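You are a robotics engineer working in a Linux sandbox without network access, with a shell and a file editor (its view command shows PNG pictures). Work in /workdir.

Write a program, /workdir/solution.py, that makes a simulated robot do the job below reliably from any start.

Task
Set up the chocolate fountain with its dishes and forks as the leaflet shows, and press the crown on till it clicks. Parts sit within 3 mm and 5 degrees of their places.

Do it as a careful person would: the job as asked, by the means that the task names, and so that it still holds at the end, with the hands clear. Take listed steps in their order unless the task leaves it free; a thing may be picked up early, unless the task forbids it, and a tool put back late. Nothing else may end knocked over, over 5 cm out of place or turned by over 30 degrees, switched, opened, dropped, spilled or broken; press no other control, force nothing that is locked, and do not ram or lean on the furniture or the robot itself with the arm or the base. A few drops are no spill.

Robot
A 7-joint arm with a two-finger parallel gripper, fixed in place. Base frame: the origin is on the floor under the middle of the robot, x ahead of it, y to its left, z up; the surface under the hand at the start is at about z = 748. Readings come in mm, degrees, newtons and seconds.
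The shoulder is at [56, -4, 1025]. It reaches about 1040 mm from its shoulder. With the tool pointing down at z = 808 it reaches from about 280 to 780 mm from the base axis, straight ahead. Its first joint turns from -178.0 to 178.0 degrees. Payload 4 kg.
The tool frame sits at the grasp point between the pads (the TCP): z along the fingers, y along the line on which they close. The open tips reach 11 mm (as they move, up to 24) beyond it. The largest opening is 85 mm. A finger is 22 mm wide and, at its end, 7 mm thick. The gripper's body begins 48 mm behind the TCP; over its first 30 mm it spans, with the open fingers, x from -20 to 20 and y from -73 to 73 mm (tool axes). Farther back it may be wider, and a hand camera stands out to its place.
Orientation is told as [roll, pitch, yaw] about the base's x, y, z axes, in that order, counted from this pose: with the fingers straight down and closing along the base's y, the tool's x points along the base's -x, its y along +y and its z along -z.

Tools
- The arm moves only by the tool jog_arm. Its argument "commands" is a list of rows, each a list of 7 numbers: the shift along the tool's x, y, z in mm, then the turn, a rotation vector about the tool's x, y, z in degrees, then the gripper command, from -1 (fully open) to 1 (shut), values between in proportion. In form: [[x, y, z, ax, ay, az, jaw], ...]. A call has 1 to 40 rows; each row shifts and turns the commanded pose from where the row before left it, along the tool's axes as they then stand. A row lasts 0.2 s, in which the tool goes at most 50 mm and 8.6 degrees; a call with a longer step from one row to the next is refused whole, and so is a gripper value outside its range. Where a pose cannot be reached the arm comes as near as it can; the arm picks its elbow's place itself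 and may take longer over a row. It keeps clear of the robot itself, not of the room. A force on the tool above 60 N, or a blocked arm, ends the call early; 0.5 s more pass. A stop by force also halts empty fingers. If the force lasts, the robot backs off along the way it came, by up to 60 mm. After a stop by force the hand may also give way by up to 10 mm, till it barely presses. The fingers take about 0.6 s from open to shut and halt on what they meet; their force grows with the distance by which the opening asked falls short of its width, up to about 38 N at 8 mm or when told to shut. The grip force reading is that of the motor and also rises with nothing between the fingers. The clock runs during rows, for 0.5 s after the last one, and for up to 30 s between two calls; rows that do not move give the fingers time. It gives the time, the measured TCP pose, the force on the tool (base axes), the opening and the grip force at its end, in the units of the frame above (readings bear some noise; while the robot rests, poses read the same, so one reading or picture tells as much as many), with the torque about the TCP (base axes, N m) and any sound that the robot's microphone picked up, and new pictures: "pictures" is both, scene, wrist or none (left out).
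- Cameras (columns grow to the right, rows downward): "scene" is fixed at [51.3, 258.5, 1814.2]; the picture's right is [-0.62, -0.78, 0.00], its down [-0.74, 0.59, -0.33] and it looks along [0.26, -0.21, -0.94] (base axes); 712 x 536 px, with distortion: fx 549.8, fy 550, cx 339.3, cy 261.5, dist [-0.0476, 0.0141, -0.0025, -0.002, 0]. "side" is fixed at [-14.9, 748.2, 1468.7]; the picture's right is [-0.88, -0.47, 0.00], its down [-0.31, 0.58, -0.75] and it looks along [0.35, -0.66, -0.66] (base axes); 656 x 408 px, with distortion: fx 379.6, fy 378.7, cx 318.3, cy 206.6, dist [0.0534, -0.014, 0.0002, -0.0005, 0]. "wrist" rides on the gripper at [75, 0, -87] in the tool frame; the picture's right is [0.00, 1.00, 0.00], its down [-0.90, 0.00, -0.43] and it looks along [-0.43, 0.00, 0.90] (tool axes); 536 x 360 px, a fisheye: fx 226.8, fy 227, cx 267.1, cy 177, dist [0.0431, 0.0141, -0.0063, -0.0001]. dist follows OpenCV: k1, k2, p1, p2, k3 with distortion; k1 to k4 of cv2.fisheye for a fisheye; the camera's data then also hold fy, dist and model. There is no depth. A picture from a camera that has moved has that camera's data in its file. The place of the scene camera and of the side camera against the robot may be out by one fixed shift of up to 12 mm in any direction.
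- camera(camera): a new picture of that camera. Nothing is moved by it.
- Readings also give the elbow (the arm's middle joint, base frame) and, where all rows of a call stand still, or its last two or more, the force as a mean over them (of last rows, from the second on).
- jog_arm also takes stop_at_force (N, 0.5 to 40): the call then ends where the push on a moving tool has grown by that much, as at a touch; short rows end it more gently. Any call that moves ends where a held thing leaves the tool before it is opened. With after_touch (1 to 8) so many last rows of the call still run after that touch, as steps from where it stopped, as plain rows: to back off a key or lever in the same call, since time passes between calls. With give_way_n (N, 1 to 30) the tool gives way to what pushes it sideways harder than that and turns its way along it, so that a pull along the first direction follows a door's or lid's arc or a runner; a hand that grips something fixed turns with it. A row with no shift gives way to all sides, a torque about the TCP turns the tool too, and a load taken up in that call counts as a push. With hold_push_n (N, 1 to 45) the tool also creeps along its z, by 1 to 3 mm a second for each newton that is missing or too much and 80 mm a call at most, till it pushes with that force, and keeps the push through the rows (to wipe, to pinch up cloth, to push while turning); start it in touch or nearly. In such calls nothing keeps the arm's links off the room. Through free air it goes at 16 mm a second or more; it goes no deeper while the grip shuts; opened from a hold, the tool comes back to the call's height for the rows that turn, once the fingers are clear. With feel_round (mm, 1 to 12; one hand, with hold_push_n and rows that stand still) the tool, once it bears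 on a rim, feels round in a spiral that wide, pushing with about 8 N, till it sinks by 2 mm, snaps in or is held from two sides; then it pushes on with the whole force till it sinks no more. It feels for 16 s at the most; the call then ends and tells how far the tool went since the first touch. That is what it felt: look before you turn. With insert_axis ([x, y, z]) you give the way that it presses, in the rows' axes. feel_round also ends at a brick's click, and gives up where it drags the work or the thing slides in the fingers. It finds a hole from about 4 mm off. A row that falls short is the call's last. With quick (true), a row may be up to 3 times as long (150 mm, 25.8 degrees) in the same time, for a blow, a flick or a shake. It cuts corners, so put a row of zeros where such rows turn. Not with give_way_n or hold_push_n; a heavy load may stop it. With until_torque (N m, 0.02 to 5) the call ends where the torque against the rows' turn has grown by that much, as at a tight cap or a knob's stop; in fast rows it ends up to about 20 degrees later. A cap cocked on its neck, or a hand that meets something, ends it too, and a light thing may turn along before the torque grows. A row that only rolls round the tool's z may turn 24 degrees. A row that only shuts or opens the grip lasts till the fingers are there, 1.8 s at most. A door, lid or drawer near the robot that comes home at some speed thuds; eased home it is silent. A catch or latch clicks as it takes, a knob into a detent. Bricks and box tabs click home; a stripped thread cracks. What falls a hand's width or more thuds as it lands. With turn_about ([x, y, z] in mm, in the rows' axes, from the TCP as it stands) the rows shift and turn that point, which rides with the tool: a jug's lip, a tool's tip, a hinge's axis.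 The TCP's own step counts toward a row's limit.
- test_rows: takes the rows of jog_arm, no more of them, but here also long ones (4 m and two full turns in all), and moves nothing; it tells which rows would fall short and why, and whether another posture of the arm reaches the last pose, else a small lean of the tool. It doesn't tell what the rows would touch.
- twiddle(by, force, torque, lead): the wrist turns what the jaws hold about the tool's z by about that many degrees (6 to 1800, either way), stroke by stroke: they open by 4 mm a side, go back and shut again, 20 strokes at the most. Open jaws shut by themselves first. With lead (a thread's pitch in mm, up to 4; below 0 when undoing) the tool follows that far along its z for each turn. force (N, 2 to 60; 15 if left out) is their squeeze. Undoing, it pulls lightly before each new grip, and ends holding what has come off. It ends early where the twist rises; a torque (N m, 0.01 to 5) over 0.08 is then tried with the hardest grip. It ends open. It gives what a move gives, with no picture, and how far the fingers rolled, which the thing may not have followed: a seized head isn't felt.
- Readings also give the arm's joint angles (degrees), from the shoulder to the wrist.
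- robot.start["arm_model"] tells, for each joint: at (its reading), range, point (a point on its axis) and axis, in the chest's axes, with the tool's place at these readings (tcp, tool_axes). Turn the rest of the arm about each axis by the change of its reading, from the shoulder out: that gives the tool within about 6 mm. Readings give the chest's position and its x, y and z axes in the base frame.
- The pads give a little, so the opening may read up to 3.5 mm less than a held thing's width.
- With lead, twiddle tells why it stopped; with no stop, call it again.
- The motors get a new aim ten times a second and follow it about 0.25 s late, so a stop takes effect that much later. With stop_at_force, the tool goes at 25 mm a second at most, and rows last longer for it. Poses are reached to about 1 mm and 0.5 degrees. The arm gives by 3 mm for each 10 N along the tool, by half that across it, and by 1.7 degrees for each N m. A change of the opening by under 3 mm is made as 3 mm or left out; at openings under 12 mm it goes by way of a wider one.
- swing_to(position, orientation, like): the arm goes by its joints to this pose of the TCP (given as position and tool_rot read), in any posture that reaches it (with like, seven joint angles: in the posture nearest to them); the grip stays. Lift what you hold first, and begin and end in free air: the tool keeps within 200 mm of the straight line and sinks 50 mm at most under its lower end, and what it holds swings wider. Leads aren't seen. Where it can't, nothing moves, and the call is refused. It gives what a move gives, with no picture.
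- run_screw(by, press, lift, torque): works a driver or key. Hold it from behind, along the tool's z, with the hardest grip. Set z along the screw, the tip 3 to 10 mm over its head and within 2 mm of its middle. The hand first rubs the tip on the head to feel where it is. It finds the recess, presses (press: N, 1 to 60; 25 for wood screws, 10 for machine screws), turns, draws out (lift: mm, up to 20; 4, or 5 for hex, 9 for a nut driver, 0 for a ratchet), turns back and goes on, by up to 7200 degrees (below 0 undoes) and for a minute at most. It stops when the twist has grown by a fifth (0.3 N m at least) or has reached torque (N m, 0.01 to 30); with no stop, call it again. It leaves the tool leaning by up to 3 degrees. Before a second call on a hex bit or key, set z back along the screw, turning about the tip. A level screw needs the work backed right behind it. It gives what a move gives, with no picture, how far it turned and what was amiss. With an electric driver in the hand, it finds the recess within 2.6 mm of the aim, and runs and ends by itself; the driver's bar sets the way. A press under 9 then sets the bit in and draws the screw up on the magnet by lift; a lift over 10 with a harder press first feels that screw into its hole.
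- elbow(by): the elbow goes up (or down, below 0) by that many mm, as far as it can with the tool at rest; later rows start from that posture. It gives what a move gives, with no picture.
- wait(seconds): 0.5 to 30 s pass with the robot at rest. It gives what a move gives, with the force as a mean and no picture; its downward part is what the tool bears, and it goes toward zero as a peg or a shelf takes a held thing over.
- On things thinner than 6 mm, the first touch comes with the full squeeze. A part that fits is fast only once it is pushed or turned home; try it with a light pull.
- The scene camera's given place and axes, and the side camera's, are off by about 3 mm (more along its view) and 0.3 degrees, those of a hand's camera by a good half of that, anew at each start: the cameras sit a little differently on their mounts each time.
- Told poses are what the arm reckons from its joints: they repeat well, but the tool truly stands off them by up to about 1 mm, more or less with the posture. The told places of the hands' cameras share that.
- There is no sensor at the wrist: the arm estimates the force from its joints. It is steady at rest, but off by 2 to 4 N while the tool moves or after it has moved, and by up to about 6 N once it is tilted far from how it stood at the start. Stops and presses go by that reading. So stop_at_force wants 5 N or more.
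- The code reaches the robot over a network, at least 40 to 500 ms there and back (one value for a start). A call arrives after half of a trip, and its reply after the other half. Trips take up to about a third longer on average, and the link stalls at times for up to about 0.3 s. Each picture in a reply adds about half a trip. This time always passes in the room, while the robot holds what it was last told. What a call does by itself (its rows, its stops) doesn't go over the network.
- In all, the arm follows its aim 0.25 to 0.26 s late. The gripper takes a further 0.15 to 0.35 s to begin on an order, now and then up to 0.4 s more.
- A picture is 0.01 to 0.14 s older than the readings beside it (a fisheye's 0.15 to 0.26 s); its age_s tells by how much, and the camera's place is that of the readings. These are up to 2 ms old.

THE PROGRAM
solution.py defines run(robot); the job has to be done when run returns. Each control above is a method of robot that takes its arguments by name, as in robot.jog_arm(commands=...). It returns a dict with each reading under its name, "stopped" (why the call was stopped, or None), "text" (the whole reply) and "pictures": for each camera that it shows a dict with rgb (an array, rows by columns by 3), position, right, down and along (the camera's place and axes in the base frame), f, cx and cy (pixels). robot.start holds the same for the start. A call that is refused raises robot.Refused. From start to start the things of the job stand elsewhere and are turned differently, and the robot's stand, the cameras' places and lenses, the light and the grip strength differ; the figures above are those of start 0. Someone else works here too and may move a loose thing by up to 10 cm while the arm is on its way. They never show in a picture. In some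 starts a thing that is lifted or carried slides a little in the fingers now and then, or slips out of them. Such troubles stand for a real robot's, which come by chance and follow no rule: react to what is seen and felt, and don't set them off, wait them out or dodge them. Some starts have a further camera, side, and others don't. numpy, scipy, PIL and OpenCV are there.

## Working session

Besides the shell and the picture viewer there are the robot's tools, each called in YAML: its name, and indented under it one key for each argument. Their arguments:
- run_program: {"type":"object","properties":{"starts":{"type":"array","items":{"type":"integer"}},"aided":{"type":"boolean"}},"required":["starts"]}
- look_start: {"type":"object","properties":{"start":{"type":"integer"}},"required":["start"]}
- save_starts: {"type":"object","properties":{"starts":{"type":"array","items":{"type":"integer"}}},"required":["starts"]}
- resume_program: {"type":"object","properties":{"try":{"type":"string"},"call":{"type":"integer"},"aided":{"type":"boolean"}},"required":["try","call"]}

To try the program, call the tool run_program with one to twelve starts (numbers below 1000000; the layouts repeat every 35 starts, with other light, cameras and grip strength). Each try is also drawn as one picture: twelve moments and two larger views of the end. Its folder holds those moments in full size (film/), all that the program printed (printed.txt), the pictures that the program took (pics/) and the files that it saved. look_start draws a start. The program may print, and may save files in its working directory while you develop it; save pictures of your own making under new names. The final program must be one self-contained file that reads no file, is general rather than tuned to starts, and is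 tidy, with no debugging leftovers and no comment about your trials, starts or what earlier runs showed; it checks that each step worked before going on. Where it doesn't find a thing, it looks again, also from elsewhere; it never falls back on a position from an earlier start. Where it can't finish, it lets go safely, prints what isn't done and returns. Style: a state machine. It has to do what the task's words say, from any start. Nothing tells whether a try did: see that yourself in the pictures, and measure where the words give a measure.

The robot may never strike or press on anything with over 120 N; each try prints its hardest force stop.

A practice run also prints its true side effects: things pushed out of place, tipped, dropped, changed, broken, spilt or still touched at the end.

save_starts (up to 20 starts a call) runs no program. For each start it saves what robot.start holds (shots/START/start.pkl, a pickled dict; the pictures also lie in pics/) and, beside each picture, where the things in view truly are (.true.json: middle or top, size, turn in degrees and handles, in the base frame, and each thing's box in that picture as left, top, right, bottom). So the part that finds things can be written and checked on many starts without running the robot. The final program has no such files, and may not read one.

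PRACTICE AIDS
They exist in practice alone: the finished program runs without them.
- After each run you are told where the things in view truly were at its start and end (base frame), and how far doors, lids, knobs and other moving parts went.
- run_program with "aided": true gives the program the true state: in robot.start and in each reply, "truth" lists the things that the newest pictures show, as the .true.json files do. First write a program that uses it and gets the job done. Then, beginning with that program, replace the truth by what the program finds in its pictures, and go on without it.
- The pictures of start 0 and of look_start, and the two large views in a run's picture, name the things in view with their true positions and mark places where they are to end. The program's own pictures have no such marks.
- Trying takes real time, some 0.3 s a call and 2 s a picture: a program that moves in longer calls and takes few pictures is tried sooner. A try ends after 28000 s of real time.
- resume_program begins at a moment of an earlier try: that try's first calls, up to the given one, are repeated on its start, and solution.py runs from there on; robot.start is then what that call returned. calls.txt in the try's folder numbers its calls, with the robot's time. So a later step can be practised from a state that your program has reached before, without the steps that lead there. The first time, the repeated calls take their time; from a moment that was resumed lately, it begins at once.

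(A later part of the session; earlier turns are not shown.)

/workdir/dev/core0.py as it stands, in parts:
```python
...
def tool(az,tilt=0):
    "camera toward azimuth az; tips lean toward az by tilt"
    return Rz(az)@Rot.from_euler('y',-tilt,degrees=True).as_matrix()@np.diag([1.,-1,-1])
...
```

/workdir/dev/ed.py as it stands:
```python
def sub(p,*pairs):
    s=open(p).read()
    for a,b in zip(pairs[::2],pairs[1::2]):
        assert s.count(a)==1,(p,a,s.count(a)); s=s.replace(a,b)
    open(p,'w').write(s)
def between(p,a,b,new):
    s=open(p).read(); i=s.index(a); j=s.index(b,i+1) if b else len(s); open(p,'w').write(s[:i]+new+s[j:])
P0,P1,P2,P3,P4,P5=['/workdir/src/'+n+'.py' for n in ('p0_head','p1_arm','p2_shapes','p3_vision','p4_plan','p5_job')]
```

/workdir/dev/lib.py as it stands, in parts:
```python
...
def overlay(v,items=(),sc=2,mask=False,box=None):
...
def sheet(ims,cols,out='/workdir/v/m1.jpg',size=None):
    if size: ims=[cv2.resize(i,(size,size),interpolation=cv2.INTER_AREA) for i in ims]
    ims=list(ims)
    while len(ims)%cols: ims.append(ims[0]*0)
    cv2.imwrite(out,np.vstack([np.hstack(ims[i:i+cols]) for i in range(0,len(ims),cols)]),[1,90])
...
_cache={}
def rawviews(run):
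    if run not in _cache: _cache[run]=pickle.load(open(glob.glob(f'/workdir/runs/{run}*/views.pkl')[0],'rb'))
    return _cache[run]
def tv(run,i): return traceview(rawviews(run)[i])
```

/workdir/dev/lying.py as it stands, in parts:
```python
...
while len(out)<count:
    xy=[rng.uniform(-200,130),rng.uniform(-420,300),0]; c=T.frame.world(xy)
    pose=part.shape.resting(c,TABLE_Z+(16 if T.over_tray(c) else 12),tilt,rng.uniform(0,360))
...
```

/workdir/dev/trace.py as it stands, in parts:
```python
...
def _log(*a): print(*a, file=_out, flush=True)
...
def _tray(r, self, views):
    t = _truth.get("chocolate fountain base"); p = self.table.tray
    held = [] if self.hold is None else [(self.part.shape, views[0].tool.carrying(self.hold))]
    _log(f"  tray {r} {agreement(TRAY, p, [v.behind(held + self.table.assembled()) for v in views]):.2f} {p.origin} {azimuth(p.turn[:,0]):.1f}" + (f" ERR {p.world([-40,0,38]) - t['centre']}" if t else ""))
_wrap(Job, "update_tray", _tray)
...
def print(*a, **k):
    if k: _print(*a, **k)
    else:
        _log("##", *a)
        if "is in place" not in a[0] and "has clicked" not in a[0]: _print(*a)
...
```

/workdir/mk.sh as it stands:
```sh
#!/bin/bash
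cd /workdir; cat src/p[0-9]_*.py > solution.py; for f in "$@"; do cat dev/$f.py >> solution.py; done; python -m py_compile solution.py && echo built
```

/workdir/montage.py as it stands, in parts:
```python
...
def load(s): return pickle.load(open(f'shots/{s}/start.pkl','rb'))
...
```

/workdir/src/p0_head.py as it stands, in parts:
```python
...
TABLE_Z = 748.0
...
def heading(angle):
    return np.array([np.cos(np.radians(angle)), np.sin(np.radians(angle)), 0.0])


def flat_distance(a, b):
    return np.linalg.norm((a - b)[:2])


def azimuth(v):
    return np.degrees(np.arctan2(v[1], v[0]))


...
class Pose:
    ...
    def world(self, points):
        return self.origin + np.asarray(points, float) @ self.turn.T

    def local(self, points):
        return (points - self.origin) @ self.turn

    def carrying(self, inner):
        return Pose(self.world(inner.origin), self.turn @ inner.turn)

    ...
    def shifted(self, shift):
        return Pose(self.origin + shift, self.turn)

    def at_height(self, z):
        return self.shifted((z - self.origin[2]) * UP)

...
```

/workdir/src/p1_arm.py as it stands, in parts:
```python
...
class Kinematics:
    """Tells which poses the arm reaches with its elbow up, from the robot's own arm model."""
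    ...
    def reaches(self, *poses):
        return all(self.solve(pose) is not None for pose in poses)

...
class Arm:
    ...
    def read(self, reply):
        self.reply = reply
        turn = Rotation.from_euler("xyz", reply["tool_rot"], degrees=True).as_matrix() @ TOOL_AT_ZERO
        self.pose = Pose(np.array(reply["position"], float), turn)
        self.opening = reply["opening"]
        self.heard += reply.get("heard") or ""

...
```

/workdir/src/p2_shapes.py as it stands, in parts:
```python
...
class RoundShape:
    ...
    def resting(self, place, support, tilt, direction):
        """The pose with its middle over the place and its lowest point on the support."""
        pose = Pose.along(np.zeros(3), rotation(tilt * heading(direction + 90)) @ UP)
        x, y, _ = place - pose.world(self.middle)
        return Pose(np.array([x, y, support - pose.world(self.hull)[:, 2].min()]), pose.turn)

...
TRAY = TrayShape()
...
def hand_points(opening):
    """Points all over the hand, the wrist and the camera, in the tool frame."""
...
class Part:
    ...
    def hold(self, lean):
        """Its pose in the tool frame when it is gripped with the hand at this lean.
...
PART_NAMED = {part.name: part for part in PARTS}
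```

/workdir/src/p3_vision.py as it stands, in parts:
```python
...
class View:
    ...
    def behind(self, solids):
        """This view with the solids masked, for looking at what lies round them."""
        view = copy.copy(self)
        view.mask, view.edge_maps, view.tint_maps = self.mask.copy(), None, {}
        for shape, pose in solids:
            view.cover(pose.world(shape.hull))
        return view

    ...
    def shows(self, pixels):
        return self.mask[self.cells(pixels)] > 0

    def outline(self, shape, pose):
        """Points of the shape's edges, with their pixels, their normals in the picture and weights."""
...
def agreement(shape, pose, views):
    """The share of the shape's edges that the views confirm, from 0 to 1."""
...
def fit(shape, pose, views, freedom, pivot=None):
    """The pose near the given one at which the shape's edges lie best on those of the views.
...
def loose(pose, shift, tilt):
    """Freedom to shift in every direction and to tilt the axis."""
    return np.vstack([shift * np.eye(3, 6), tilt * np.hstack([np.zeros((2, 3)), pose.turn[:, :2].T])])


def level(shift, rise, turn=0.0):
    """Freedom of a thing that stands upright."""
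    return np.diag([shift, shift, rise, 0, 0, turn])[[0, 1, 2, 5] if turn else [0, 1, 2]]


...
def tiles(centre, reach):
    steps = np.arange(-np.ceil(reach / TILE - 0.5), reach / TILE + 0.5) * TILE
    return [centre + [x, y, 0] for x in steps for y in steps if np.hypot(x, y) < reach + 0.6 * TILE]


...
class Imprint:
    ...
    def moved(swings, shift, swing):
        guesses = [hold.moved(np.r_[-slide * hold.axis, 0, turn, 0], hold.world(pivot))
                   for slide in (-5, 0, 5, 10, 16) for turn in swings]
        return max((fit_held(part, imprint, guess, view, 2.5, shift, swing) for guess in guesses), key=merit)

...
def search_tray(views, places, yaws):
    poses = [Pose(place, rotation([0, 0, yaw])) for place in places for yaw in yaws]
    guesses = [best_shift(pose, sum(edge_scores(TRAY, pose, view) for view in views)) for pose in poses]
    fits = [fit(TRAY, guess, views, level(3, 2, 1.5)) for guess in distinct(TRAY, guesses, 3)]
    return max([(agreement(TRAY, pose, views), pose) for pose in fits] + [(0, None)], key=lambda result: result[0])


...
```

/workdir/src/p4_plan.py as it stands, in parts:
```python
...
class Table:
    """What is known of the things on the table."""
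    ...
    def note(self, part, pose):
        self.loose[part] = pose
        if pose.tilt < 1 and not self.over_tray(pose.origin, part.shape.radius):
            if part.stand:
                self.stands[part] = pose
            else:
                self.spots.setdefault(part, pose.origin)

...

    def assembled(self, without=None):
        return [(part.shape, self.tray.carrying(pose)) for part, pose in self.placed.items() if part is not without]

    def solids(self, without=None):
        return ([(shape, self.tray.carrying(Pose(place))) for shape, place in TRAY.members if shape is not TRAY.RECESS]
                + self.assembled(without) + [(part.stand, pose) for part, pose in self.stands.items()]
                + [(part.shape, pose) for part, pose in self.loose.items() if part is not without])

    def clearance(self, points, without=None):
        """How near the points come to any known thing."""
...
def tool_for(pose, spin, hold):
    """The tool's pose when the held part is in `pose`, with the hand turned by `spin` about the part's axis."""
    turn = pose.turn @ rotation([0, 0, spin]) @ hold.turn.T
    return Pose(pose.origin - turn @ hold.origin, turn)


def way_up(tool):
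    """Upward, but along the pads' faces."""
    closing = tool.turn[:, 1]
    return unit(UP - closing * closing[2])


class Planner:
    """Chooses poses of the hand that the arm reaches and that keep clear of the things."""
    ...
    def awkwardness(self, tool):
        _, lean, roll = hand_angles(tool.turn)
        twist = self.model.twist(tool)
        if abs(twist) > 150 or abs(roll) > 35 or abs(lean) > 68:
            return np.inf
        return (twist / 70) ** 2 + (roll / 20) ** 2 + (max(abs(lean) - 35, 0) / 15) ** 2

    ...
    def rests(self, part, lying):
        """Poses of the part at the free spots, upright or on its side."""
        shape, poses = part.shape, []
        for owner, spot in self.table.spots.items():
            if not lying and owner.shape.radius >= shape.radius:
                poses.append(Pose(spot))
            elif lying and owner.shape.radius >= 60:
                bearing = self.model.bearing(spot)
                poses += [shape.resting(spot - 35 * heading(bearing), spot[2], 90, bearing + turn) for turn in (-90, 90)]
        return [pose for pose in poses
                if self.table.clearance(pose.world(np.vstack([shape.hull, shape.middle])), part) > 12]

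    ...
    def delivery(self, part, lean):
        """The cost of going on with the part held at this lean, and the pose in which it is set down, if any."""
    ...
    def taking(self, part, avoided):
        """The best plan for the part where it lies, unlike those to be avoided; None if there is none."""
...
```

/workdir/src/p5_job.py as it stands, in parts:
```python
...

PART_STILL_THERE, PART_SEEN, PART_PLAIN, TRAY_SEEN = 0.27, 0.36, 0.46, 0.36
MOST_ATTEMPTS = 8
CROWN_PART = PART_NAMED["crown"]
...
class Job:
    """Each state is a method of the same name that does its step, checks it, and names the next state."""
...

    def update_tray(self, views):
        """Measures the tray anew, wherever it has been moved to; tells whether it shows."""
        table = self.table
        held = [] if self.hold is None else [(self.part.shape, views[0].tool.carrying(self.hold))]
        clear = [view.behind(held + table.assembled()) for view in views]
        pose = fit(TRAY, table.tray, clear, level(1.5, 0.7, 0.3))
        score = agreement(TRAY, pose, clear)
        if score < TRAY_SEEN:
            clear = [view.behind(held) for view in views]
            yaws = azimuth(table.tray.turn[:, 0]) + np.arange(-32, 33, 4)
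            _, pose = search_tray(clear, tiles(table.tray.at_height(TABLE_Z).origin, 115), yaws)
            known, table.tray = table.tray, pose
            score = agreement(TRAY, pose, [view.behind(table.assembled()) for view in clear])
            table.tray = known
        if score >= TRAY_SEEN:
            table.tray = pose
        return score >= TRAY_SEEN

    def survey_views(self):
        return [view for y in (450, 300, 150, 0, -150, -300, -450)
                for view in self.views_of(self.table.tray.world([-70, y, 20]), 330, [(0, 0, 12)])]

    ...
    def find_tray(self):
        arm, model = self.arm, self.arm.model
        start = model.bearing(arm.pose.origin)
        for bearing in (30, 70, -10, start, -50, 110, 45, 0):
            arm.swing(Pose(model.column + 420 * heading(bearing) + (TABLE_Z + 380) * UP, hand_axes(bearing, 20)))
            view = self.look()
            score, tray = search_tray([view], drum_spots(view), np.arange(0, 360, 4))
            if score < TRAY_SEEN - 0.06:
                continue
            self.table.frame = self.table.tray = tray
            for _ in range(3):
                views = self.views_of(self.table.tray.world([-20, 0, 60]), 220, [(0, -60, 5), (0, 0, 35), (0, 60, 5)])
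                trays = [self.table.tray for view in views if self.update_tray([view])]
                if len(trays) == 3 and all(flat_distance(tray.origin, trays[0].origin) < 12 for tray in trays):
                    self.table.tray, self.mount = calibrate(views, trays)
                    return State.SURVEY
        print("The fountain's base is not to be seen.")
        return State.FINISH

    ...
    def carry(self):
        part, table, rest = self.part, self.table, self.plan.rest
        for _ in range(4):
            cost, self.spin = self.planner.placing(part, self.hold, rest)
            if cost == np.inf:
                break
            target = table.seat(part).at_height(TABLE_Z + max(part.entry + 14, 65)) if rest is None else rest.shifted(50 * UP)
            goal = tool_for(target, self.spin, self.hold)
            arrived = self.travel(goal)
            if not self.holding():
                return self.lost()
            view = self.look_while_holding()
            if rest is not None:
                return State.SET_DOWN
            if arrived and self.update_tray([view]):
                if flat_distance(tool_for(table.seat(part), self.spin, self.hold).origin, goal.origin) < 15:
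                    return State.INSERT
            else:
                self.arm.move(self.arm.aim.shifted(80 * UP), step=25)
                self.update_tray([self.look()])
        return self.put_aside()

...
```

```bash
cd /workdir && cat dev/margins.py | head -30; python dev/margins.py runs/02[0125]* | cut -c1-220; grep -n -A22 "view 93 " runs/025_start1036/trace.txt | cut -c1-200
```

```text
import sys,re,glob,collections,numpy as np
S=collections.defaultdict(list)
for d in sys.argv[1:]:
    buf=[]
    for l in open(d+'/trace.txt'):
        m=re.match(r'([A-Z_]+) (.*) -> ([A-Z_]+) ',l)
        if not m: buf.append(l); continue
        for b in buf:
            s=re.match(r'  (measure|held|search [a-z ]+?|seated [a-z ]+?|tray \w+) (\d\.\d+)',b)
            if not s: continue
            e=re.search(r'ERR \[(.*?)\]',b); e=np.array([float(x) for x in e[1].split()]) if e else None
            if e is None or np.abs(e).max()>5: continue
            k=s[1].split()[0]; n=' '.join(s[1].split()[1:]) if k in('search','seated') else '' if k=='tray' else m[2]
            if k=='measure' and m[1] not in('FIND_PART',): continue
            if k=='search' and m[1]!='SURVEY': continue
            S[k,n].append((float(s[2]),d[-3:]))
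        buf=[]
for k in sorted(S):
    v=sorted(S[k]); print(f'{k[0]:8}{k[1]:17} n={len(v):4} med {v[len(v)//2][0]:.2f}  low',' '.join(f'{a:.2f}@{b}' for a,b in v[:4]))
held    auger             n=  94 med 0.67  low 0.52@225 0.56@000 0.57@015 0.58@043
held    banana dish       n=  97 med 0.71  low 0.56@t68 0.57@016 0.57@237 0.59@002
held    basin             n=  94 med 0.66  low 0.55@043 0.58@034 0.58@036 0.58@043
held    blue fork         n=  94 med 0.67  low 0.47@003 0.52@213 0.53@017 0.53@018
held    crown             n=  92 med 0.53  low 0.39@228 0.40@010 0.40@211 0.41@016
held    fudge dish        n=  98 med 0.74  low 0.56@t68 0.57@t68 0.62@043 0.63@228
held    green fork        n=  96 med 0.68  low 0.45@216 0.48@216 0.49@006 0.50@006
held    large tier        n=  92 med 0.59  low 0.42@034 0.42@043 0.43@043 0.44@034
held    marshmallow dish  n=  96 med 0.74  low 0.49@009 0.65@020 0.66@018 0.67@219
held    middle tier       n=  92 med 0.52  low 0.38@043 0.39@043 0.43@008 0.43@t68
held    orange fork       n=  96 med 0.69  low 0.51@018 0.52@017 0.55@018 0.55@039
held    purple fork       n=  96 med 0.69  low 0.42@017 0.46@017 0.52@006 0.52@018
held    small tier        n=  92 med 0.55  low 0.39@002 0.41@010 0.42@002 0.43@043
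held    strawberry dish   n=  96 med 0.77  low 0.63@228 0.66@043 0.68@000 0.68@166
held    tower             n=  92 med 0.63  low 0.49@228 0.51@228 0.54@038 0.55@038
measure auger             n=  47 med 0.70  low 0.54@003 0.54@004 0.57@231 0.60@222
measure banana dish       n=  49 med 0.75  low 0.36@003 0.60@033 0.61@020 0.62@043
measure basin             n=  52 med 0.56  low 0.49@007 0.49@043 0.49@228 0.50@002
measure blue fork         n=  48 med 0.65  low 0.50@t68 0.54@042 0.55@005 0.55@010
measure crown             n=  48 med 0.48  low 0.37@t68 0.39@043 0.39@228 0.40@002
measure fudge dish        n=  49 med 0.68  low 0.40@016 0.45@237 0.46@t68 0.50@211
measure green fork        n=  48 med 0.59  low 0.46@t68 0.48@005 0.48@228 0.49@002
measure large tier        n=  51 med 0.60  low 0.48@t68 0.49@043 0.51@021 0.52@002
measure marshmallow dish  n=  48 med 0.75  low 0.59@004 0.64@043 0.65@225 0.68@035
measure middle tier       n=  48 med 0.58  low 0.42@043 0.48@228 0.49@002 0.49@t68
measure orange fork       n=  48 med 0.72  low 0.55@005 0.57@043 0.60@225 0.62@t68
measure purple fork       n=  48 med 0.60  low 0.43@t68 0.47@043 0.51@228 0.52@005
measure small tier        n=  46 med 0.57  low 0.46@002 0.49@030 0.49@043 0.52@007
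measure strawberry dish   n=  52 med 0.74  low 0.57@043 0.64@021 0.64@216 0.65@034
measure tower             n=  55 med 0.58  low 0.42@222 0.42@222 0.43@222 0.43@222
search  auger             n=  48 med 0.62  low 0.49@043 0.50@030 0.52@228 0.53@020
search  banana dish       n=  47 med 0.53  low 0.39@002 0.39@t68 0.41@043 0.42@010
search  basin             n=  48 med 0.59  low 0.47@002 0.49@043 0.49@228 0.52@034
search  blue fork         n=  48 med 0.64  low 0.37@043 0.52@002 0.52@005 0.55@225
search  crown             n=  48 med 0.58  low 0.36@015 0.41@000 0.45@t68 0.47@002
search  fudge dish        n=  47 med 0.42  low 0.31@016 0.34@237 0.36@009 0.37@011
search  green fork        n=  48 med 0.56  low 0.42@005 0.46@038 0.48@012 0.48@043
search  large tier        n=  48 med 0.60  low 0.43@t68 0.48@043 0.49@002 0.50@228
search  marshmallow dish  n=  48 med 0.57  low 0.43@t68 0.47@021 0.48@000 0.48@009
search  middle tier       n=  48 med 0.57  low 0.42@t68 0.44@043 0.46@002 0.48@228
search  orange fork       n=  48 med 0.70  low 0.50@043 0.50@225 0.56@041 0.58@005
search  purple fork       n=  48 med 0.53  low 0.33@005 0.40@002 0.42@043 0.42@222
search  small tier        n=  48 med 0.56  low 0.39@043 0.41@t68 0.42@002 0.48@228
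search  strawberry dish   n=  48 med 0.53  low 0.38@043 0.39@016 0.40@228 0.41@012
search  tower             n=  48 med 0.55  low 0.41@000 0.41@043 0.42@011 0.44@035
seated  auger             n=  47 med 0.57  low 0.36@t68 0.38@043 0.45@004 0.45@039
seated  banana dish       n=  96 med 0.68  low 0.42@002 0.43@228 0.45@010 0.45@016
seated  basin             n=  47 med 0.54  low 0.48@002 0.48@012 0.48@228 0.49@043
seated  blue fork         n=  96 med 0.56  low 0.32@t68 0.33@021 0.34@213 0.34@225
seated  crown             n=  46 med 0.46  low 0.38@228 0.39@038 0.40@042 0.41@007
seated  fudge dish        n=  96 med 0.43  low 0.32@016 0.33@002 0.33@003 0.33@005
seated  green fork        n=  96 med 0.54  low 0.18@005 0.18@033 0.19@002 0.19@222
seated  large tier        n=  46 med 0.49  low 0.37@043 0.38@002 0.41@000 0.41@228
seated  marshmallow dish  n=  96 med 0.66  low 0.48@228 0.51@002 0.51@t68 0.53@004
seated  middle tier       n=  46 med 0.33  low 0.26@043 0.26@t68 0.27@228 0.29@021
seated  orange fork       n=  96 med 0.56  low 0.29@043 0.34@043 0.41@004 0.43@002
seated  purple fork       n=  96 med 0.38  low 0.19@043 0.23@004 0.26@000 0.26@034
seated  small tier        n=  46 med 0.40  low 0.31@043 0.32@t68 0.33@002 0.35@012
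seated  strawberry dish   n=  96 med 0.63  low 0.32@016 0.33@002 0.35@211 0.36@038
seated  tower             n=  46 med 0.48  low 0.36@043 0.39@005 0.41@t68 0.42@002
tray                      n=2370 med 0.63  low 0.37@043 0.38@041 0.38@043 0.38@216
338:  view 93 call 347
339-  measure 0.38 [76. 77.  0.] [-135.4 -332.9   13.3] tilt 0.0 ERR [-77.6 -32.7   1.6] truetilt 0
340-TAKE strawberry dish -> FIND_PART t=662 call 347 cpu 105 J3 1.5
341-  elbow 350 [-19.2, 22.1, -26.2, 128.7, 1.3, 23.8, 51.2] -> [-2.0, 19.7, -4.3, 129.3, -18.9, 25.3, 71.7] dt 1.8 moved [-0.1  0.  -0.2]
342-  view 94 call 351
343-  view 95 call 353
344-  measure 0.00 [0. 0.] [-135.4 -332.9   13.3] tilt 0.0 ERR [-77.6 -32.7   1.6] truetilt 0
345-  view 96 call 355
346-  view 97 call 357
347-  view 98 call 359
348-  search strawberry dish 0.80 [ -57.  -364.3   12.6] tilt 0.0 ERR [0.  0.6 0.9] truetilt 0
349-FIND_PART strawberry dish -> FIND_PART t=679 call 359 cpu 107 J3 14.1
350-  view 99 call 361
351-  view 100 call 363
352-  measure 0.70 [59. 81.] [ -57.4 -364.4   13.6] tilt 0.0 ERR [-0.2  0.3  1.9] truetilt 0
353-FIND_PART strawberry dish -> TAKE t=685 call 363 cpu 107 J3 10.4
354-  plan None None
355-## The strawberry dish cannot be gripped where it lies.
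356-TAKE strawberry dish -> FIND_PART t=685 call 363 cpu 120 J3 10.4
357-  view 101 call 365
358-  view 102 call 368
359-  measure 0.67 [71. 63.] [ -57.6 -365.2   13.5] tilt 0.0 ERR [ 0.2 -0.5  1.8] truetilt 0
360-FIND_PART strawberry dish -> TAKE t=706 call 368 cpu 120 J3 -9.0
```

```bash
cd /workdir && cat > /tmp/d.py <<'E'
exec(open('dev/lib.py').read())
ims=[]
for run,idx in (('025_start1036',(99,100)),('025_start1043',(39,50))):
    for i in idx:
        v=tv(run,i); items=[(p.outline(q),q) for p,q in v.loose.items()] if '1036' in run else [(TRAY,v.tray)]
        ims.append(overlay(v,items,sc=1.4))
sheet(ims,2)
E
python /tmp/d.py
```

```text
(no output)
```

View /workdir/v/m1.jpg

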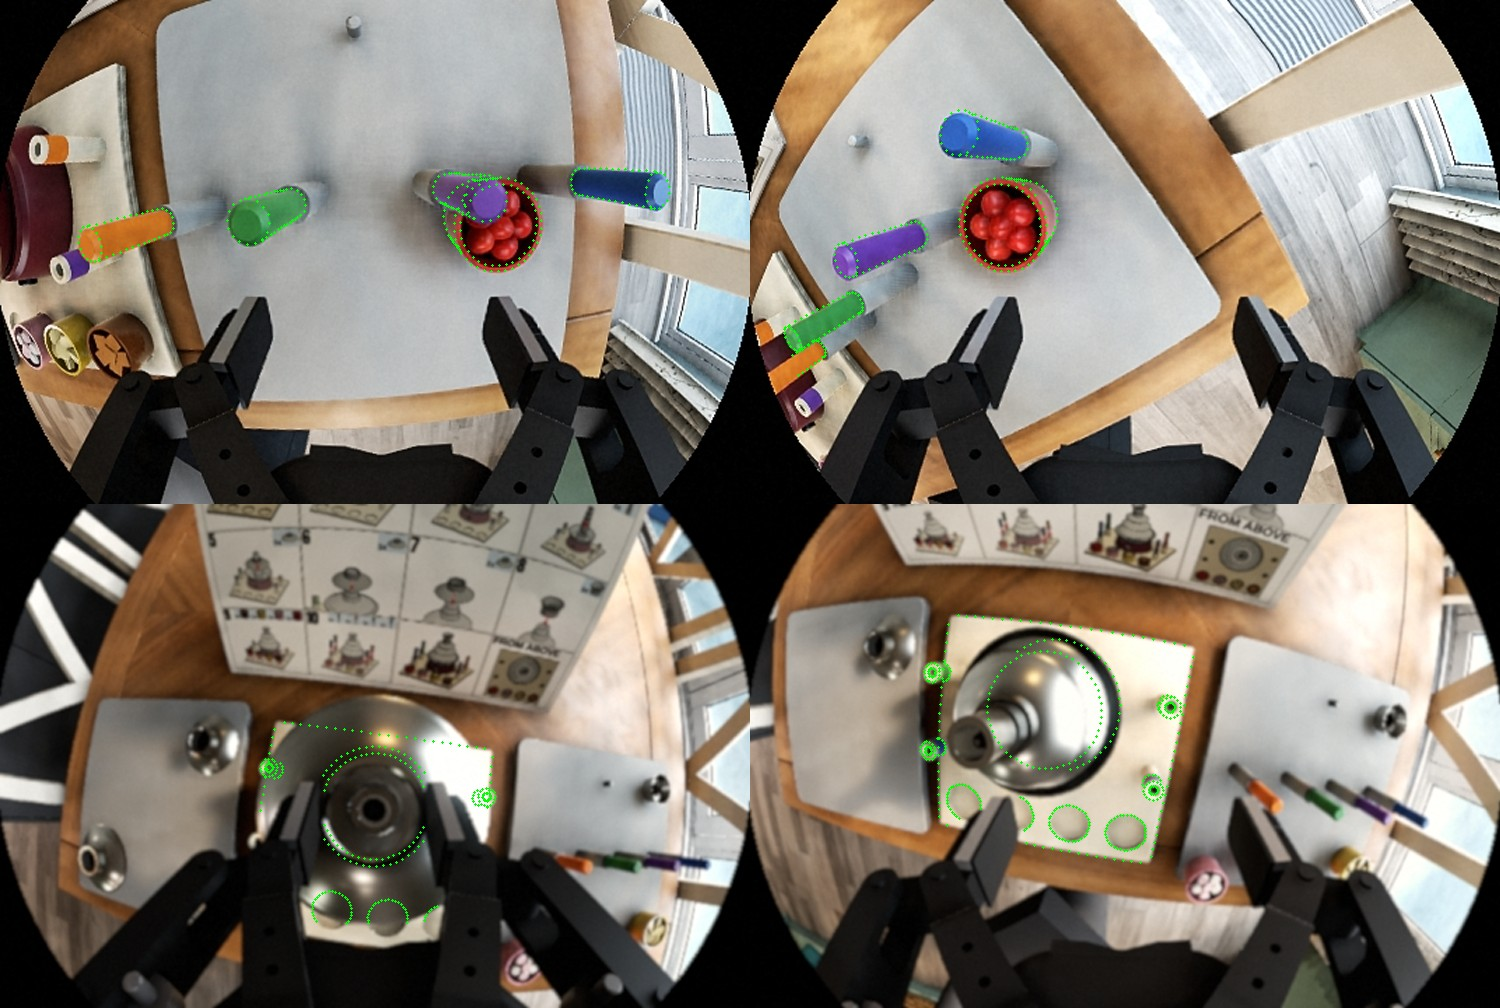

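```bash
cd /workdir && cat > /tmp/e.py <<'E'
exec(open('dev/lib.py').read())
rng=np.random.default_rng(0); R={}
for d in sorted(glob.glob('runs/025*')+glob.glob('runs/02[012]*'))[::2]:
    run=os.path.basename(d); V=rawviews(run)
    for name in ('basin','large tier','middle tier','small tier','tower','fudge dish'):
        idx=[i for i,v in enumerate(V) if v['part']==name and v['hold']]
        if len(idx)<3: continue
        v=tv(run,idx[-2]); asm=[(p.shape,v.tray.carrying(q)) for p,q in v.placed.items()]
        clear=[v.behind([(v.part.shape,v.tool.carrying(v.hold))]+asm)]
        p=fit(TRAY,v.tray,clear,level(1.5,.7,.3)); t=agreement(TRAY,p,clear); F=[]
        for k in range(10):
            g=v.tray.moved(np.r_[rng.uniform(12,100)*heading(rng.uniform(0,360)),0,0,rng.choice([0,1])*rng.uniform(-15,15)],v.tray.origin)
            clear=[v.behind([(v.part.shape,v.tool.carrying(v.hold))]+[(p.shape,g.carrying(q)) for p,q in v.placed.items()])]
            p=fit(TRAY,g,clear,level(1.5,.7,.3))
            if flat_distance(p.origin,v.tray.origin)>4: F.append(agreement(TRAY,p,clear))
        R.setdefault(name,[]).append((t,F))
    _cache.clear()
for n,L in R.items():
    print(n,'true',np.sort([t for t,_ in L])[:4],'false',np.percentile(np.concatenate([F for _,F in L]),[50,90,99,100]))
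E
python /tmp/e.py
```

```text
basin true [0.5  0.51 0.52 0.53] false [0.15 0.23 0.27 0.35]
large tier true [0.39 0.4  0.41 0.41] false [0.16 0.24 0.26 0.26]
middle tier true [0.61 0.61 0.62 0.62] false [0.12 0.19 0.26 0.3 ]
small tier true [0.61 0.62 0.63 0.63] false [0.11 0.18 0.24 0.44]
tower true [0.53 0.55 0.56 0.56] false [0.1  0.18 0.21 0.32]
fudge dish true [0.61 0.62 0.64 0.65] false [0.09 0.14 0.19 0.25]
```

```bash
cd /workdir && cat > dev/cover.py <<'E'
exec(open('dev/lib.py').read())
run,name=sys.argv[1],sys.argv[2]; x0,x1,y0,y1,step=map(float,sys.argv[3:8])
V=rawviews(run); st=int(run.split('start')[1]); model=Kinematics(pickle.load(open(f'shots/{st%35}/start.pkl','rb')))
part=PART_NAMED[name]; first=[v for v in V if v['loose'] and v['part']][0]; v=[v for v in V if v['part']==name][0]
T=Table(); T.frame=T.tray=Pose(*v['tray']); T.placed={PART_NAMED[k]:Pose(*p) for k,p in v['placed'].items()}
for k,p in first['loose'].items(): T.note(PART_NAMED[k],Pose(*p))
T.loose={}
for k,p in v['loose'].items(): T.note(PART_NAMED[k],Pose(*p))
P=Planner(model,T)
for x in np.arange(x1,x0-1,-step):
    row=f'{x:5.0f} '
    for y in np.arange(y1,y0-1,-step):
        pose=Pose(T.frame.world([x,y,12]))
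        if T.clearance(pose.world(np.vstack([part.shape.hull,part.shape.middle])),part)<3: row+='   .'; continue
        T.loose[part]=pose; plan=P.taking(part,[])
        row+='   X' if plan is None else f'{plan.lean:4d}'
    print(row,flush=True)
E
timeout 550 python dev/cover.py 025_start1036 "strawberry dish" -90 0 -400 -290 12
```

```text
    0  -10 -10 -10 -10 -10 -10 -10 -10 -10 -10
  -12    . -15   .   .   .   . -10   .   .   .
  -24    .   .   .   .   .   .   .   .   .   .
  -36    .   .   .   .   .   .   .   .   .   .
  -48    .   .   .   .   .   .   .   .   .   .
  -60    .  15   .   .   .   .  15  15   .   .
  -72   15  15  15  15  15  15  15  15  15  15
  -84   10  10  10  15  15  10  10  10  15  15
```

```bash
cd /workdir && python - <<'E'
exec(open('dev/ed.py').read())
between(P5,"    def update_tray(self, views):","    def survey_views",'''    def update_tray(self, views):
        """Measures the tray anew, wherever it has been moved to; tells from 0 to 1 how plainly it shows."""
        def measured(guess):
            clear = [view.behind(held + table.assembled(guess)) for view in views]
            fitted = fit(TRAY, guess, clear, level(1.5, 0.7, 0.3))
            return agreement(TRAY, fitted, clear), fitted

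        table = self.table
        held = [] if self.hold is None else [(self.part.shape, views[0].tool.carrying(self.hold))]
        score, pose = measured(table.tray)
        if score < TRAY_PLAIN:
            places, yaw = tiles(table.tray.at_height(TABLE_Z).origin, 115), azimuth(table.tray.turn[:, 0])
            moved = measured(search_tray([view.behind(held) for view in views], places, yaw + np.arange(-32, 33, 4))[1])
            if moved[0] > score + 0.04:
                score, pose = moved
        if score > TRAY_SEEN:
            table.tray = pose
        return score

''')
sub(P5,"PART_STILL_THERE, PART_SEEN, PART_PLAIN, TRAY_SEEN = 0.27, 0.36, 0.46, 0.36\n","PART_STILL_THERE, PART_SEEN, PART_PLAIN = 0.27, 0.36, 0.46\nTRAY_SEEN, TRAY_PLAIN = 0.31, 0.45\n",
"if score < TRAY_SEEN - 0.06:","if score < TRAY_SEEN:",
"for view in views if self.update_tray([view])]","for view in views if self.update_tray([view]) > TRAY_SEEN + 0.06]",
"if arrived and self.update_tray([view]):","if arrived and self.update_tray([view]) > TRAY_SEEN:")
sub(P4,'''    def assembled(self, without=None):
        return [(part.shape, self.tray.carrying(pose)) for part, pose in self.placed.items() if part is not without]
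''','''    def assembled(self, tray, without=None):
        return [(part.shape, tray.carrying(pose)) for part, pose in self.placed.items() if part is not without]
''',"+ self.assembled(without) +","+ self.assembled(self.tray, without) +")
sub('dev/trace.py','''_log(f"  tray {r} {agreement(TRAY, p, [v.behind(held + self.table.assembled()) for v in views]):.2f}''','''_log(f"  tray {r > TRAY_SEEN} {r:.2f}''')
E
grep -n "assembled" src/*.py dev/*.py | cut -c1-160; sed -i 's/table.assembled()/table.assembled(J.table.tray)/' /dev/null
cat > /tmp/f.py <<'E'
exec(open('dev/lib.py').read())
rng=np.random.default_rng(0)
for d in sorted(glob.glob('runs/025*'))[1::2]+['runs/025_start1041']:
    run=os.path.basename(d); V=rawviews(run); line=run[-4:]
    for name in ('large tier','basin','small tier'):
        idx=[i for i,v in enumerate(V) if v['part']==name and v['hold']]
        v=tv(run,idx[-2]); true=tv(run,idx[-1]).tray; line+=f' | {name}'
        for k in range(4):
            J=Job.__new__(Job); T=J.table=Table(); T.placed=v.placed; J.part=v.part; J.hold=v.hold
            T.frame=T.tray=v.tray if k==0 else v.tray.moved(np.r_[rng.uniform(12,100)*heading(rng.uniform(0,360)),0,0,rng.uniform(-15,15)],v.tray.origin)
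            s=J.update_tray([v]); line+=f' {s:.2f}/{np.linalg.norm(T.tray.origin-true.origin):.1f}'
    print(line,flush=True); _cache.clear()
E
time python /tmp/f.py
```

```text
src/p4_plan.py:41:    def assembled(self, tray, without=None):
src/p4_plan.py:46:                + self.assembled(self.tray, without) + [(part.stand, pose) for part, pose in self.stands.items()]
src/p5_job.py:122:            clear = [view.behind(held + table.assembled(guess)) for view in views]
1033 | large tier 0.47/0.0 0.21/68.5 0.20/13.1 0.46/0.0 | basin 0.54/0.0 0.55/0.3 0.54/0.3 0.55/0.3 | small tier 0.69/0.0 0.69/0.1 0.69/0.0 0.69/0.0
1035 | large tier 0.51/0.0 0.51/0.1 0.51/0.1 0.51/0.1 | basin 0.62/0.0 0.62/0.0 0.62/0.0 0.62/0.0 | small tier 0.70/0.0 0.70/0.1 0.70/0.1 0.70/0.0
1037 | large tier 0.46/0.0 0.14/42.3 0.46/0.2 0.14/48.4 | basin 0.58/0.1 0.58/0.2 0.57/0.2 0.58/0.2 | small tier 0.68/0.0 0.68/0.0 0.68/0.0 0.68/0.0
1039 | large tier 0.42/0.1 0.42/0.1 0.42/0.1 0.14/94.1 | basin 0.54/0.0 0.54/0.1 0.54/0.0 0.54/0.1 | small tier 0.62/0.0 0.62/0.0 0.62/0.0 0.61/0.0
1041 | large tier 0.38/0.1 0.26/14.7 0.21/13.7 0.22/79.3 | basin 0.55/0.0 0.55/0.2 0.55/0.2 0.55/0.2 | small tier 0.68/0.0 0.69/0.0 0.68/0.0 0.69/0.0
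1043 | large tier 0.37/0.1 0.37/0.6 0.37/0.6 0.38/0.4 | basin 0.50/0.0 0.36/4.4 0.33/2.9 0.50/0.1 | small tier 0.57/0.1 0.57/0.1 0.57/0.2 0.57/0.2
1041 | large tier 0.38/0.1 0.14/54.3 0.20/40.2 0.26/90.1 | basin 0.55/0.1 0.55/0.2 0.55/0.2 0.55/0.2 | small tier 0.69/0.0 0.69/0.0 0.69/0.0 0.68/0.0sed: couldn't edit /dev/null: not a regular file

real	1m10.536s
user	1m32.241s
sys	0m0.156s
```

```bash
cd /workdir && cat > /tmp/g.py <<'E'
import re,glob,numpy as np,collections
C=collections.Counter(); n=0
for d in sorted(glob.glob('runs/01[4-9]*')+glob.glob('runs/02*')):
    try: L=open(d+'/trace.txt').read().split('\n')
    except: continue
    n+=1; last=None; pend=[]
    for l in L:
        m=re.match(r'  tray (\w+) (\S+) \[(.*?)\]',l)
        if m:
            p=np.array([float(x) for x in m[3].split()])
            if m[1]=='False' or (last is not None and np.linalg.norm(p-last)>8): pend.append(l[:60])
            last=p
        m=re.match(r'([A-Z_]+) (.*) -> ([A-Z_]+) ',l)
        if m:
            if pend and m[1]!='FIND_TRAY': print(d,pend,l[:40])
            pend=[]
            if m[1]=='TAKE' and m[3]=='FIND_PART': C[m[2]]+=1
print(n,C)
E
python /tmp/g.py
```

```text
101 Counter({'auger': 27, 'tower': 14, 'basin': 8, 'purple fork': 7, 'large tier': 6, 'green fork': 6, 'orange fork': 6, 'marshmallow dish': 6, 'blue fork': 5, 'strawberry dish': 5, 'banana dish': 4, 'fudge dish': 4, 'middle tier': 2, 'crown': 2})
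```

```bash
cd /workdir && for d in runs/0*; do if [ -f $d/trace.txt ] && ! grep -q "## armed" $d/trace.txt; then grep -B1 -A12 "has left the fingers" $d/trace.txt | grep -m1 "the held thing left" | cut -c1-62 | while read l; do echo "$d $l $(grep -m1 'has left the f' $d/trace.txt | cut -c8-28) | $(grep -c 'fountain is set up' $d/trace.txt)"; done; fi; done; ls -d runs/0* | wc -l
```

```text
runs/021_start1007 jog 162 {} [-194.2  431.9  153.1] tilt 162.5 F [2.7, -0.1, 0 middle tier has left  | 1
runs/021_start1008 jog 98 {} [  56.9 -208.5  251.2] tilt 165.1 F [-2.1, 0.8, 0. tower has left the fi | 1
runs/022_start1016 jog 131 {} [-130.8  225.    86.6] tilt 144.9 F [-0.1, 0.7, 0 large tier has left t | 1
runs/022_start1017 jog 232 {} [  57.4 -388.1   71.7] tilt 170.1 F [-1.1, 0.5, 1 crown has left the fi | 1
runs/022_start1018 jog 64 {} [-15.2 353.2  74.3] tilt 150.0 F [-1.9, 1.4, 1.5] basin has left the fi | 0
runs/022_start1019 jog 131 {} [-124.1  244.3  204.3] tilt 144.9 F [-3.0, -1.5, large tier has left t | 1
runs/025_start1042 jog 167 {} [-195.2  432.7   81.2] tilt 158.2 F [1.9, -1.1, 0 middle tier has left  | 1
127
```

```bash
cd /workdir && sed -i 's/xy=\[rng.uniform(-200,130),rng.uniform(-420,300),0\]/xy=[rng.uniform(-150,150),rng.uniform(-440,-100),0]/' dev/lying.py && (timeout 560 python dev/lying.py 025_start1033 tower 88 16 > /tmp/l1.txt 2>&1 &) ; timeout 280 python dev/lying.py 025_start1033 auger 88 16;  timeout 280 python dev/lying.py 025_start1033 "green fork" 88 12; cat /tmp/l1.txt
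```

```text
auger 88.0 (4,-117) 65 2s | (135,-334) NONE 4s | (98,-301) NONE 1s | (-142,-184) 55 3s | (-51,-172) NONE 3s | (-89,-351) 55 2s | (-67,-385) NONE 3s | (83,-232) 50 0s | (28,-352) NONE 3s | (86,-375) NONE 3s | (-93,-412) NONE 4s | (108,-142) NONE 5s | (-68,-438) 55 4s | (66,-156) 60 4s | (139,-389) 55 3s | (118,-296) NONE 2s
green fork 88.0 (4,-117) NONE 1s | (135,-334) 55 5s | (98,-301) NONE 1s | (-142,-184) 55 5s | (-51,-172) 95>t90 55 6s | (-14,-394) NONE 2s | (-89,-351) 55 4s | (-66,-275) NONE 2s | (138,-194) 65 4s | (-67,-385) NONE 2s | (83,-232) 55 2s | (-138,-260) 55 5s
```

```bash
cd /workdir && cat /tmp/l1.txt; sed -e '/^    T.loose\[part\]=pose; s=/,$d' dev/lying.py > /tmp/h.py; cat >> /tmp/h.py <<'E'
    T.loose[part]=pose; floor=pose.world(part.shape.hull)[:,2].min()-1; line=f'({xy[0]:.0f},{xy[1]:.0f}) tip {T.frame.local(pose.world([0,0,110]))[:2].round()} '
    for lean in (55,65,75,90,105,120):
        best=None
        for spin in P.SPINS:
            tool=tool_for(pose,spin,part.hold(lean))
            if P.awkwardness(tool)==np.inf: continue
            op=part.grip_width+9; opened,shut=(tool.world(hand_points(w)) for w in (op,part.grip_width))
            if min(opened[:,2].min(),shut[:,2].min())<floor+.5: best=best or -1; continue
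            room=T.clearance(np.vstack([shut]+[opened+way_up(tool)*s for s in (0,12,25,45,70,100)]),part)
            if not model.reaches(tool,tool.shifted(way_up(tool)*110)): room=-2
            best=max(best or -3,room)
        line+=f' {lean}:{best if best is None else round(best)}'+(f'/{P.delivery(part,lean)[0]:.0f}' if best and best>1.5 else '')
    print(line,flush=True); out.append(1)
E
timeout 500 python /tmp/h.py 025_start1033 auger 88 16
```

```text
(4,-117) tip [  48. -112.]  55:-2 65:2/17 75:2/inf 90:0 105:0 120:0
(135,-334) tip [ 121. -291.]  55:-1 65:-1 75:-2 90:-2 105:22/inf 120:31/inf
(98,-301) tip [  58. -280.]  55:None 65:None 75:None 90:None 105:None 120:None
(-142,-184) tip [-180. -160.]  55:22/11 65:22/17 75:22/inf 90:16/inf 105:6/inf 120:-1
(-51,-172) tip [ -31. -132.]  55:-1 65:-1 75:-1 90:-1 105:1 120:-1
(-89,-351) tip [-121. -383.]  55:13/11 65:23/17 75:30/inf 90:36/inf 105:28/inf 120:4/inf
(-67,-385) tip [ -42. -423.]  55:0 65:0 75:0 90:0 105:0 120:0
(83,-232) tip [  95. -275.]  55:15/11 65:18/17 75:18/inf 90:14/inf 105:0 120:0
(28,-352) tip [  18. -395.]  55:-1 65:-1 75:-1 90:-1 105:0 120:-1
(86,-375) tip [  66. -415.]  55:-1 65:-1 75:-1 90:-1 105:-1 120:-1
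(-93,-412) tip [ -98. -457.]  55:0 65:0 75:0 90:0 105:9/inf 120:3/inf
(108,-142) tip [  83. -105.]  55:-1 65:-1 75:6/inf 90:22/inf 105:17/inf 120:-2
(-68,-438) tip [-112. -443.]  55:6/11 65:11/17 75:17/inf 90:27/inf 105:15/inf 120:-2
(66,-156) tip [  91. -118.]  55:-2 65:10/17 75:20/inf 90:15/inf 105:2 120:-1
(139,-389) tip [ 111. -354.]  55:10/11 65:15/17 75:18/inf 90:23/inf 105:17/inf 120:-1
(118,-296) tip [  75. -286.]  55:None 65:None 75:None 90:None 105:None 120:None
```

```bash
cd /workdir && cat /tmp/l1.txt; (timeout 560 python /tmp/h.py 025_start1030 tower 88 14 > /tmp/l2.txt 2>&1 &); timeout 500 python /tmp/h.py 025_start1033 tower 88 14; echo; cat /tmp/l2.txt
```

```text
(135,-334) tip [ 122. -294.]  55:34/14 65:34/16 75:34/45 90:31/44 105:34/44 120:34/45
(-89,-351) tip [-118. -380.]  55:12/14 65:19/16 75:25/45 90:34/44 105:34/44 120:11/45
(83,-232) tip [  94. -272.]  55:13/14 65:13/16 75:13/45 90:13/44 105:13/44 120:14/45
(28,-352) tip [  19. -392.]  55:0 65:0 75:0 90:0 105:-2 120:-2
(-93,-412) tip [ -98. -453.]  55:0 65:0 75:0 90:0 105:1 120:8/45
(108,-142) tip [  85. -108.]  55:-2 65:-2 75:-2 90:13/44 105:19/44 120:20/45
(-68,-438) tip [-109. -443.]  55:7/14 65:12/16 75:14/45 90:21/44 105:24/44 120:6/45
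(66,-156) tip [  89. -121.]  55:0 65:9/16 75:14/45 90:22/44 105:17/44 120:18/45
(139,-389) tip [ 113. -356.]  55:18/14 65:18/16 75:18/45 90:18/44 105:18/44 120:-2
(118,-296) tip [  78. -287.]  55:None 65:None 75:None 90:None 105:None 120:None
(98,-139) tip [  58. -148.]  55:None 65:None 75:None 90:None 105:None 120:None
(99,-419) tip [  87. -458.]  55:0 65:0 75:0 90:0 105:8/44 120:22/45
(-101,-312) tip [ -86. -274.]  55:0 65:1 75:0 90:0 105:2 120:0
(68,-218) tip [  53. -179.]  55:-2 65:0 75:14/45 90:37/44 105:41/44 120:40/45

(135,-334) tip [  98. -315.]  55:None 65:None 75:None 90:None 105:None 120:None
(-89,-351) tip [ -89. -392.]  55:0 65:0 75:0 90:7/43 105:8/43 120:5/43
(5,-401) tip [ -25. -430.]  55:0 65:1 75:6/43 90:0 105:-2 120:-2
(83,-232) tip [ 119. -252.]  55:-2 65:27/16 75:40/43 90:34/43 105:31/43 120:33/43
(3,-266) tip [   4. -308.]  55:0 65:4/16 75:4/43 90:6/43 105:8/43 120:12/43
(108,-142) tip [  68. -135.]  55:None 65:None 75:None 90:None 105:None 120:None
(-68,-438) tip [ -93. -470.]  55:0 65:0 75:4/43 90:4/43 105:4/43 120:8/43
(66,-156) tip [  58. -115.]  55:0 65:0 75:0 90:0 105:0 120:0
(-85,-223) tip [ -71. -262.]  55:0 65:0 75:0 90:0 105:-2 120:-2
(118,-296) tip [  83. -318.]  55:0 65:0 75:5/43 90:2/43 105:4/43 120:0
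(-143,-211) tip [-106. -231.]  55:0 65:0 75:0 90:0 105:0 120:-2
(98,-139) tip [  76. -174.]  55:22/14 65:32/16 75:33/43 90:39/43 105:25/43 120:14/43
(68,-218) tip [  30. -200.]  55:None 65:None 75:None 90:None 105:None 120:None
(110,-225) tip [ 126. -264.]  55:35/14 65:34/16 75:34/43 90:32/43 105:35/43 120:38/43
```

```bash
cd /workdir && python - <<'E'
exec(open('dev/ed.py').read())
sub(P4,"""                poses += [shape.resting(spot - 35 * heading(bearing), spot[2], 90, bearing + turn) for turn in (-90, 90)]
""","""                poses += [shape.resting(spot - 35 * heading(bearing), spot[2], 90, bearing + turn)
                          for turn in (-90, 90, -135, 135, 180)]
""")
E
(timeout 560 python dev/lying.py 025_start1033 tower 88 8 > /tmp/l1.txt 2>&1 &) ; timeout 500 python dev/lying.py 025_start1033 auger 88 16; cat /tmp/l1.txt
```

```text
auger 88.0 (4,-117) 65 3s | (135,-334) -85>t90 55 13s | (98,-301) NONE 2s | (-142,-184) 55 6s | (-51,-172) NONE 4s | (-89,-351) 55 4s | (-67,-385) NONE 4s | (83,-232) 50 1s | (28,-352) NONE 4s | (86,-375) NONE 4s | (-93,-412) -85>t90 55 11s | (108,-142) -85>t90 55 13s | (-68,-438) 55 9s | (66,-156) 60 7s | (139,-389) 55 6s | (118,-296) NONE 3s
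```

```bash
cd /workdir && cat /tmp/l1.txt; ./mk.sh trace; cat > dev/sum2.py <<'E'
import sys,re
for d in sys.argv[1:]:
    L=open(d+'/trace.txt').read().split('\n'); out=[]; buf=[]; view=''
    normal={('FIND_TRAY','SURVEY'),('SURVEY','NEXT_PART'),('NEXT_PART','FIND_PART'),('FIND_PART','TAKE'),('TAKE','CARRY'),('CARRY','INSERT'),('INSERT','CHECK'),('CHECK','NEXT_PART'),('NEXT_PART','PRESS_CROWN'),('PRESS_CROWN','NEXT_PART'),('NEXT_PART','FINAL_CHECK'),('FINAL_CHECK','FINISH'),('FINISH','DONE')}
    for l in L:
        m=re.match(r'([A-Z_]+) (.*) -> ([A-Z_]+) ',l)
        if l.startswith('  view'): view=l.split()[1]; continue
        if not m: buf.append(l); continue
        n=sum('stopped' in b for b in buf)
        if m[1]=='INSERT' and n>3: out.append(f'{m[2]} {n} touches')
        if m[1]=='TAKE' and n: out.append(f'{m[2]} TOUCH in take')
        for b in buf:
            if 'SHORT' in b and m[1]!='PRESS_CROWN': out.append(f'SHORT {m[1]} {m[2]}')
            if b.startswith('##') and 'has clicked' not in b and 'set up' not in b: out.append(b[3:50])
            if 'heard' in b and 'snap' not in b: out.append(b[b.index("'heard'"):][:50])
            if 'tray False' in b: out.append(b[:18])
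            e=re.match(r'  held .*ERR \[(.*?)\]',b)
            if e and max(abs(float(x)) for x in e[1].split())>3.2: out.append(f'held err {m[2]} v{view} [{e[1]}]')
        if (m[1],m[3]) not in normal: out.append(f'{m[1]}>{m[3]} {m[2]} v{view}')
        buf=[]
    print(d[5:],'; '.join(out))
E
python dev/sum2.py runs/025*
```

```text
built
025_start1030 
025_start1033 crown 4 touches
025_start1034 TAKE>FIND_PART large tier v37; FIND_PART>FIND_PART large tier v42
025_start1035 crown 4 touches
025_start1036 TAKE>FIND_PART strawberry dish v93; FIND_PART>FIND_PART strawberry dish v98; The strawberry dish cannot be gripped where it ; TAKE>FIND_PART strawberry dish v100
025_start1037 
025_start1038 
025_start1039 TAKE>FIND_PART basin v13; FIND_PART>FIND_PART basin v18; crown 5 touches
025_start1040 
025_start1041 TAKE>FIND_PART large tier v37; crown 6 touches
025_start1042 middle tier TOUCH in take; The middle tier has left the fingers.; TAKE>FIND_PART middle tier v46; FIND_PART>FIND_PART middle tier v51
025_start1043 
```

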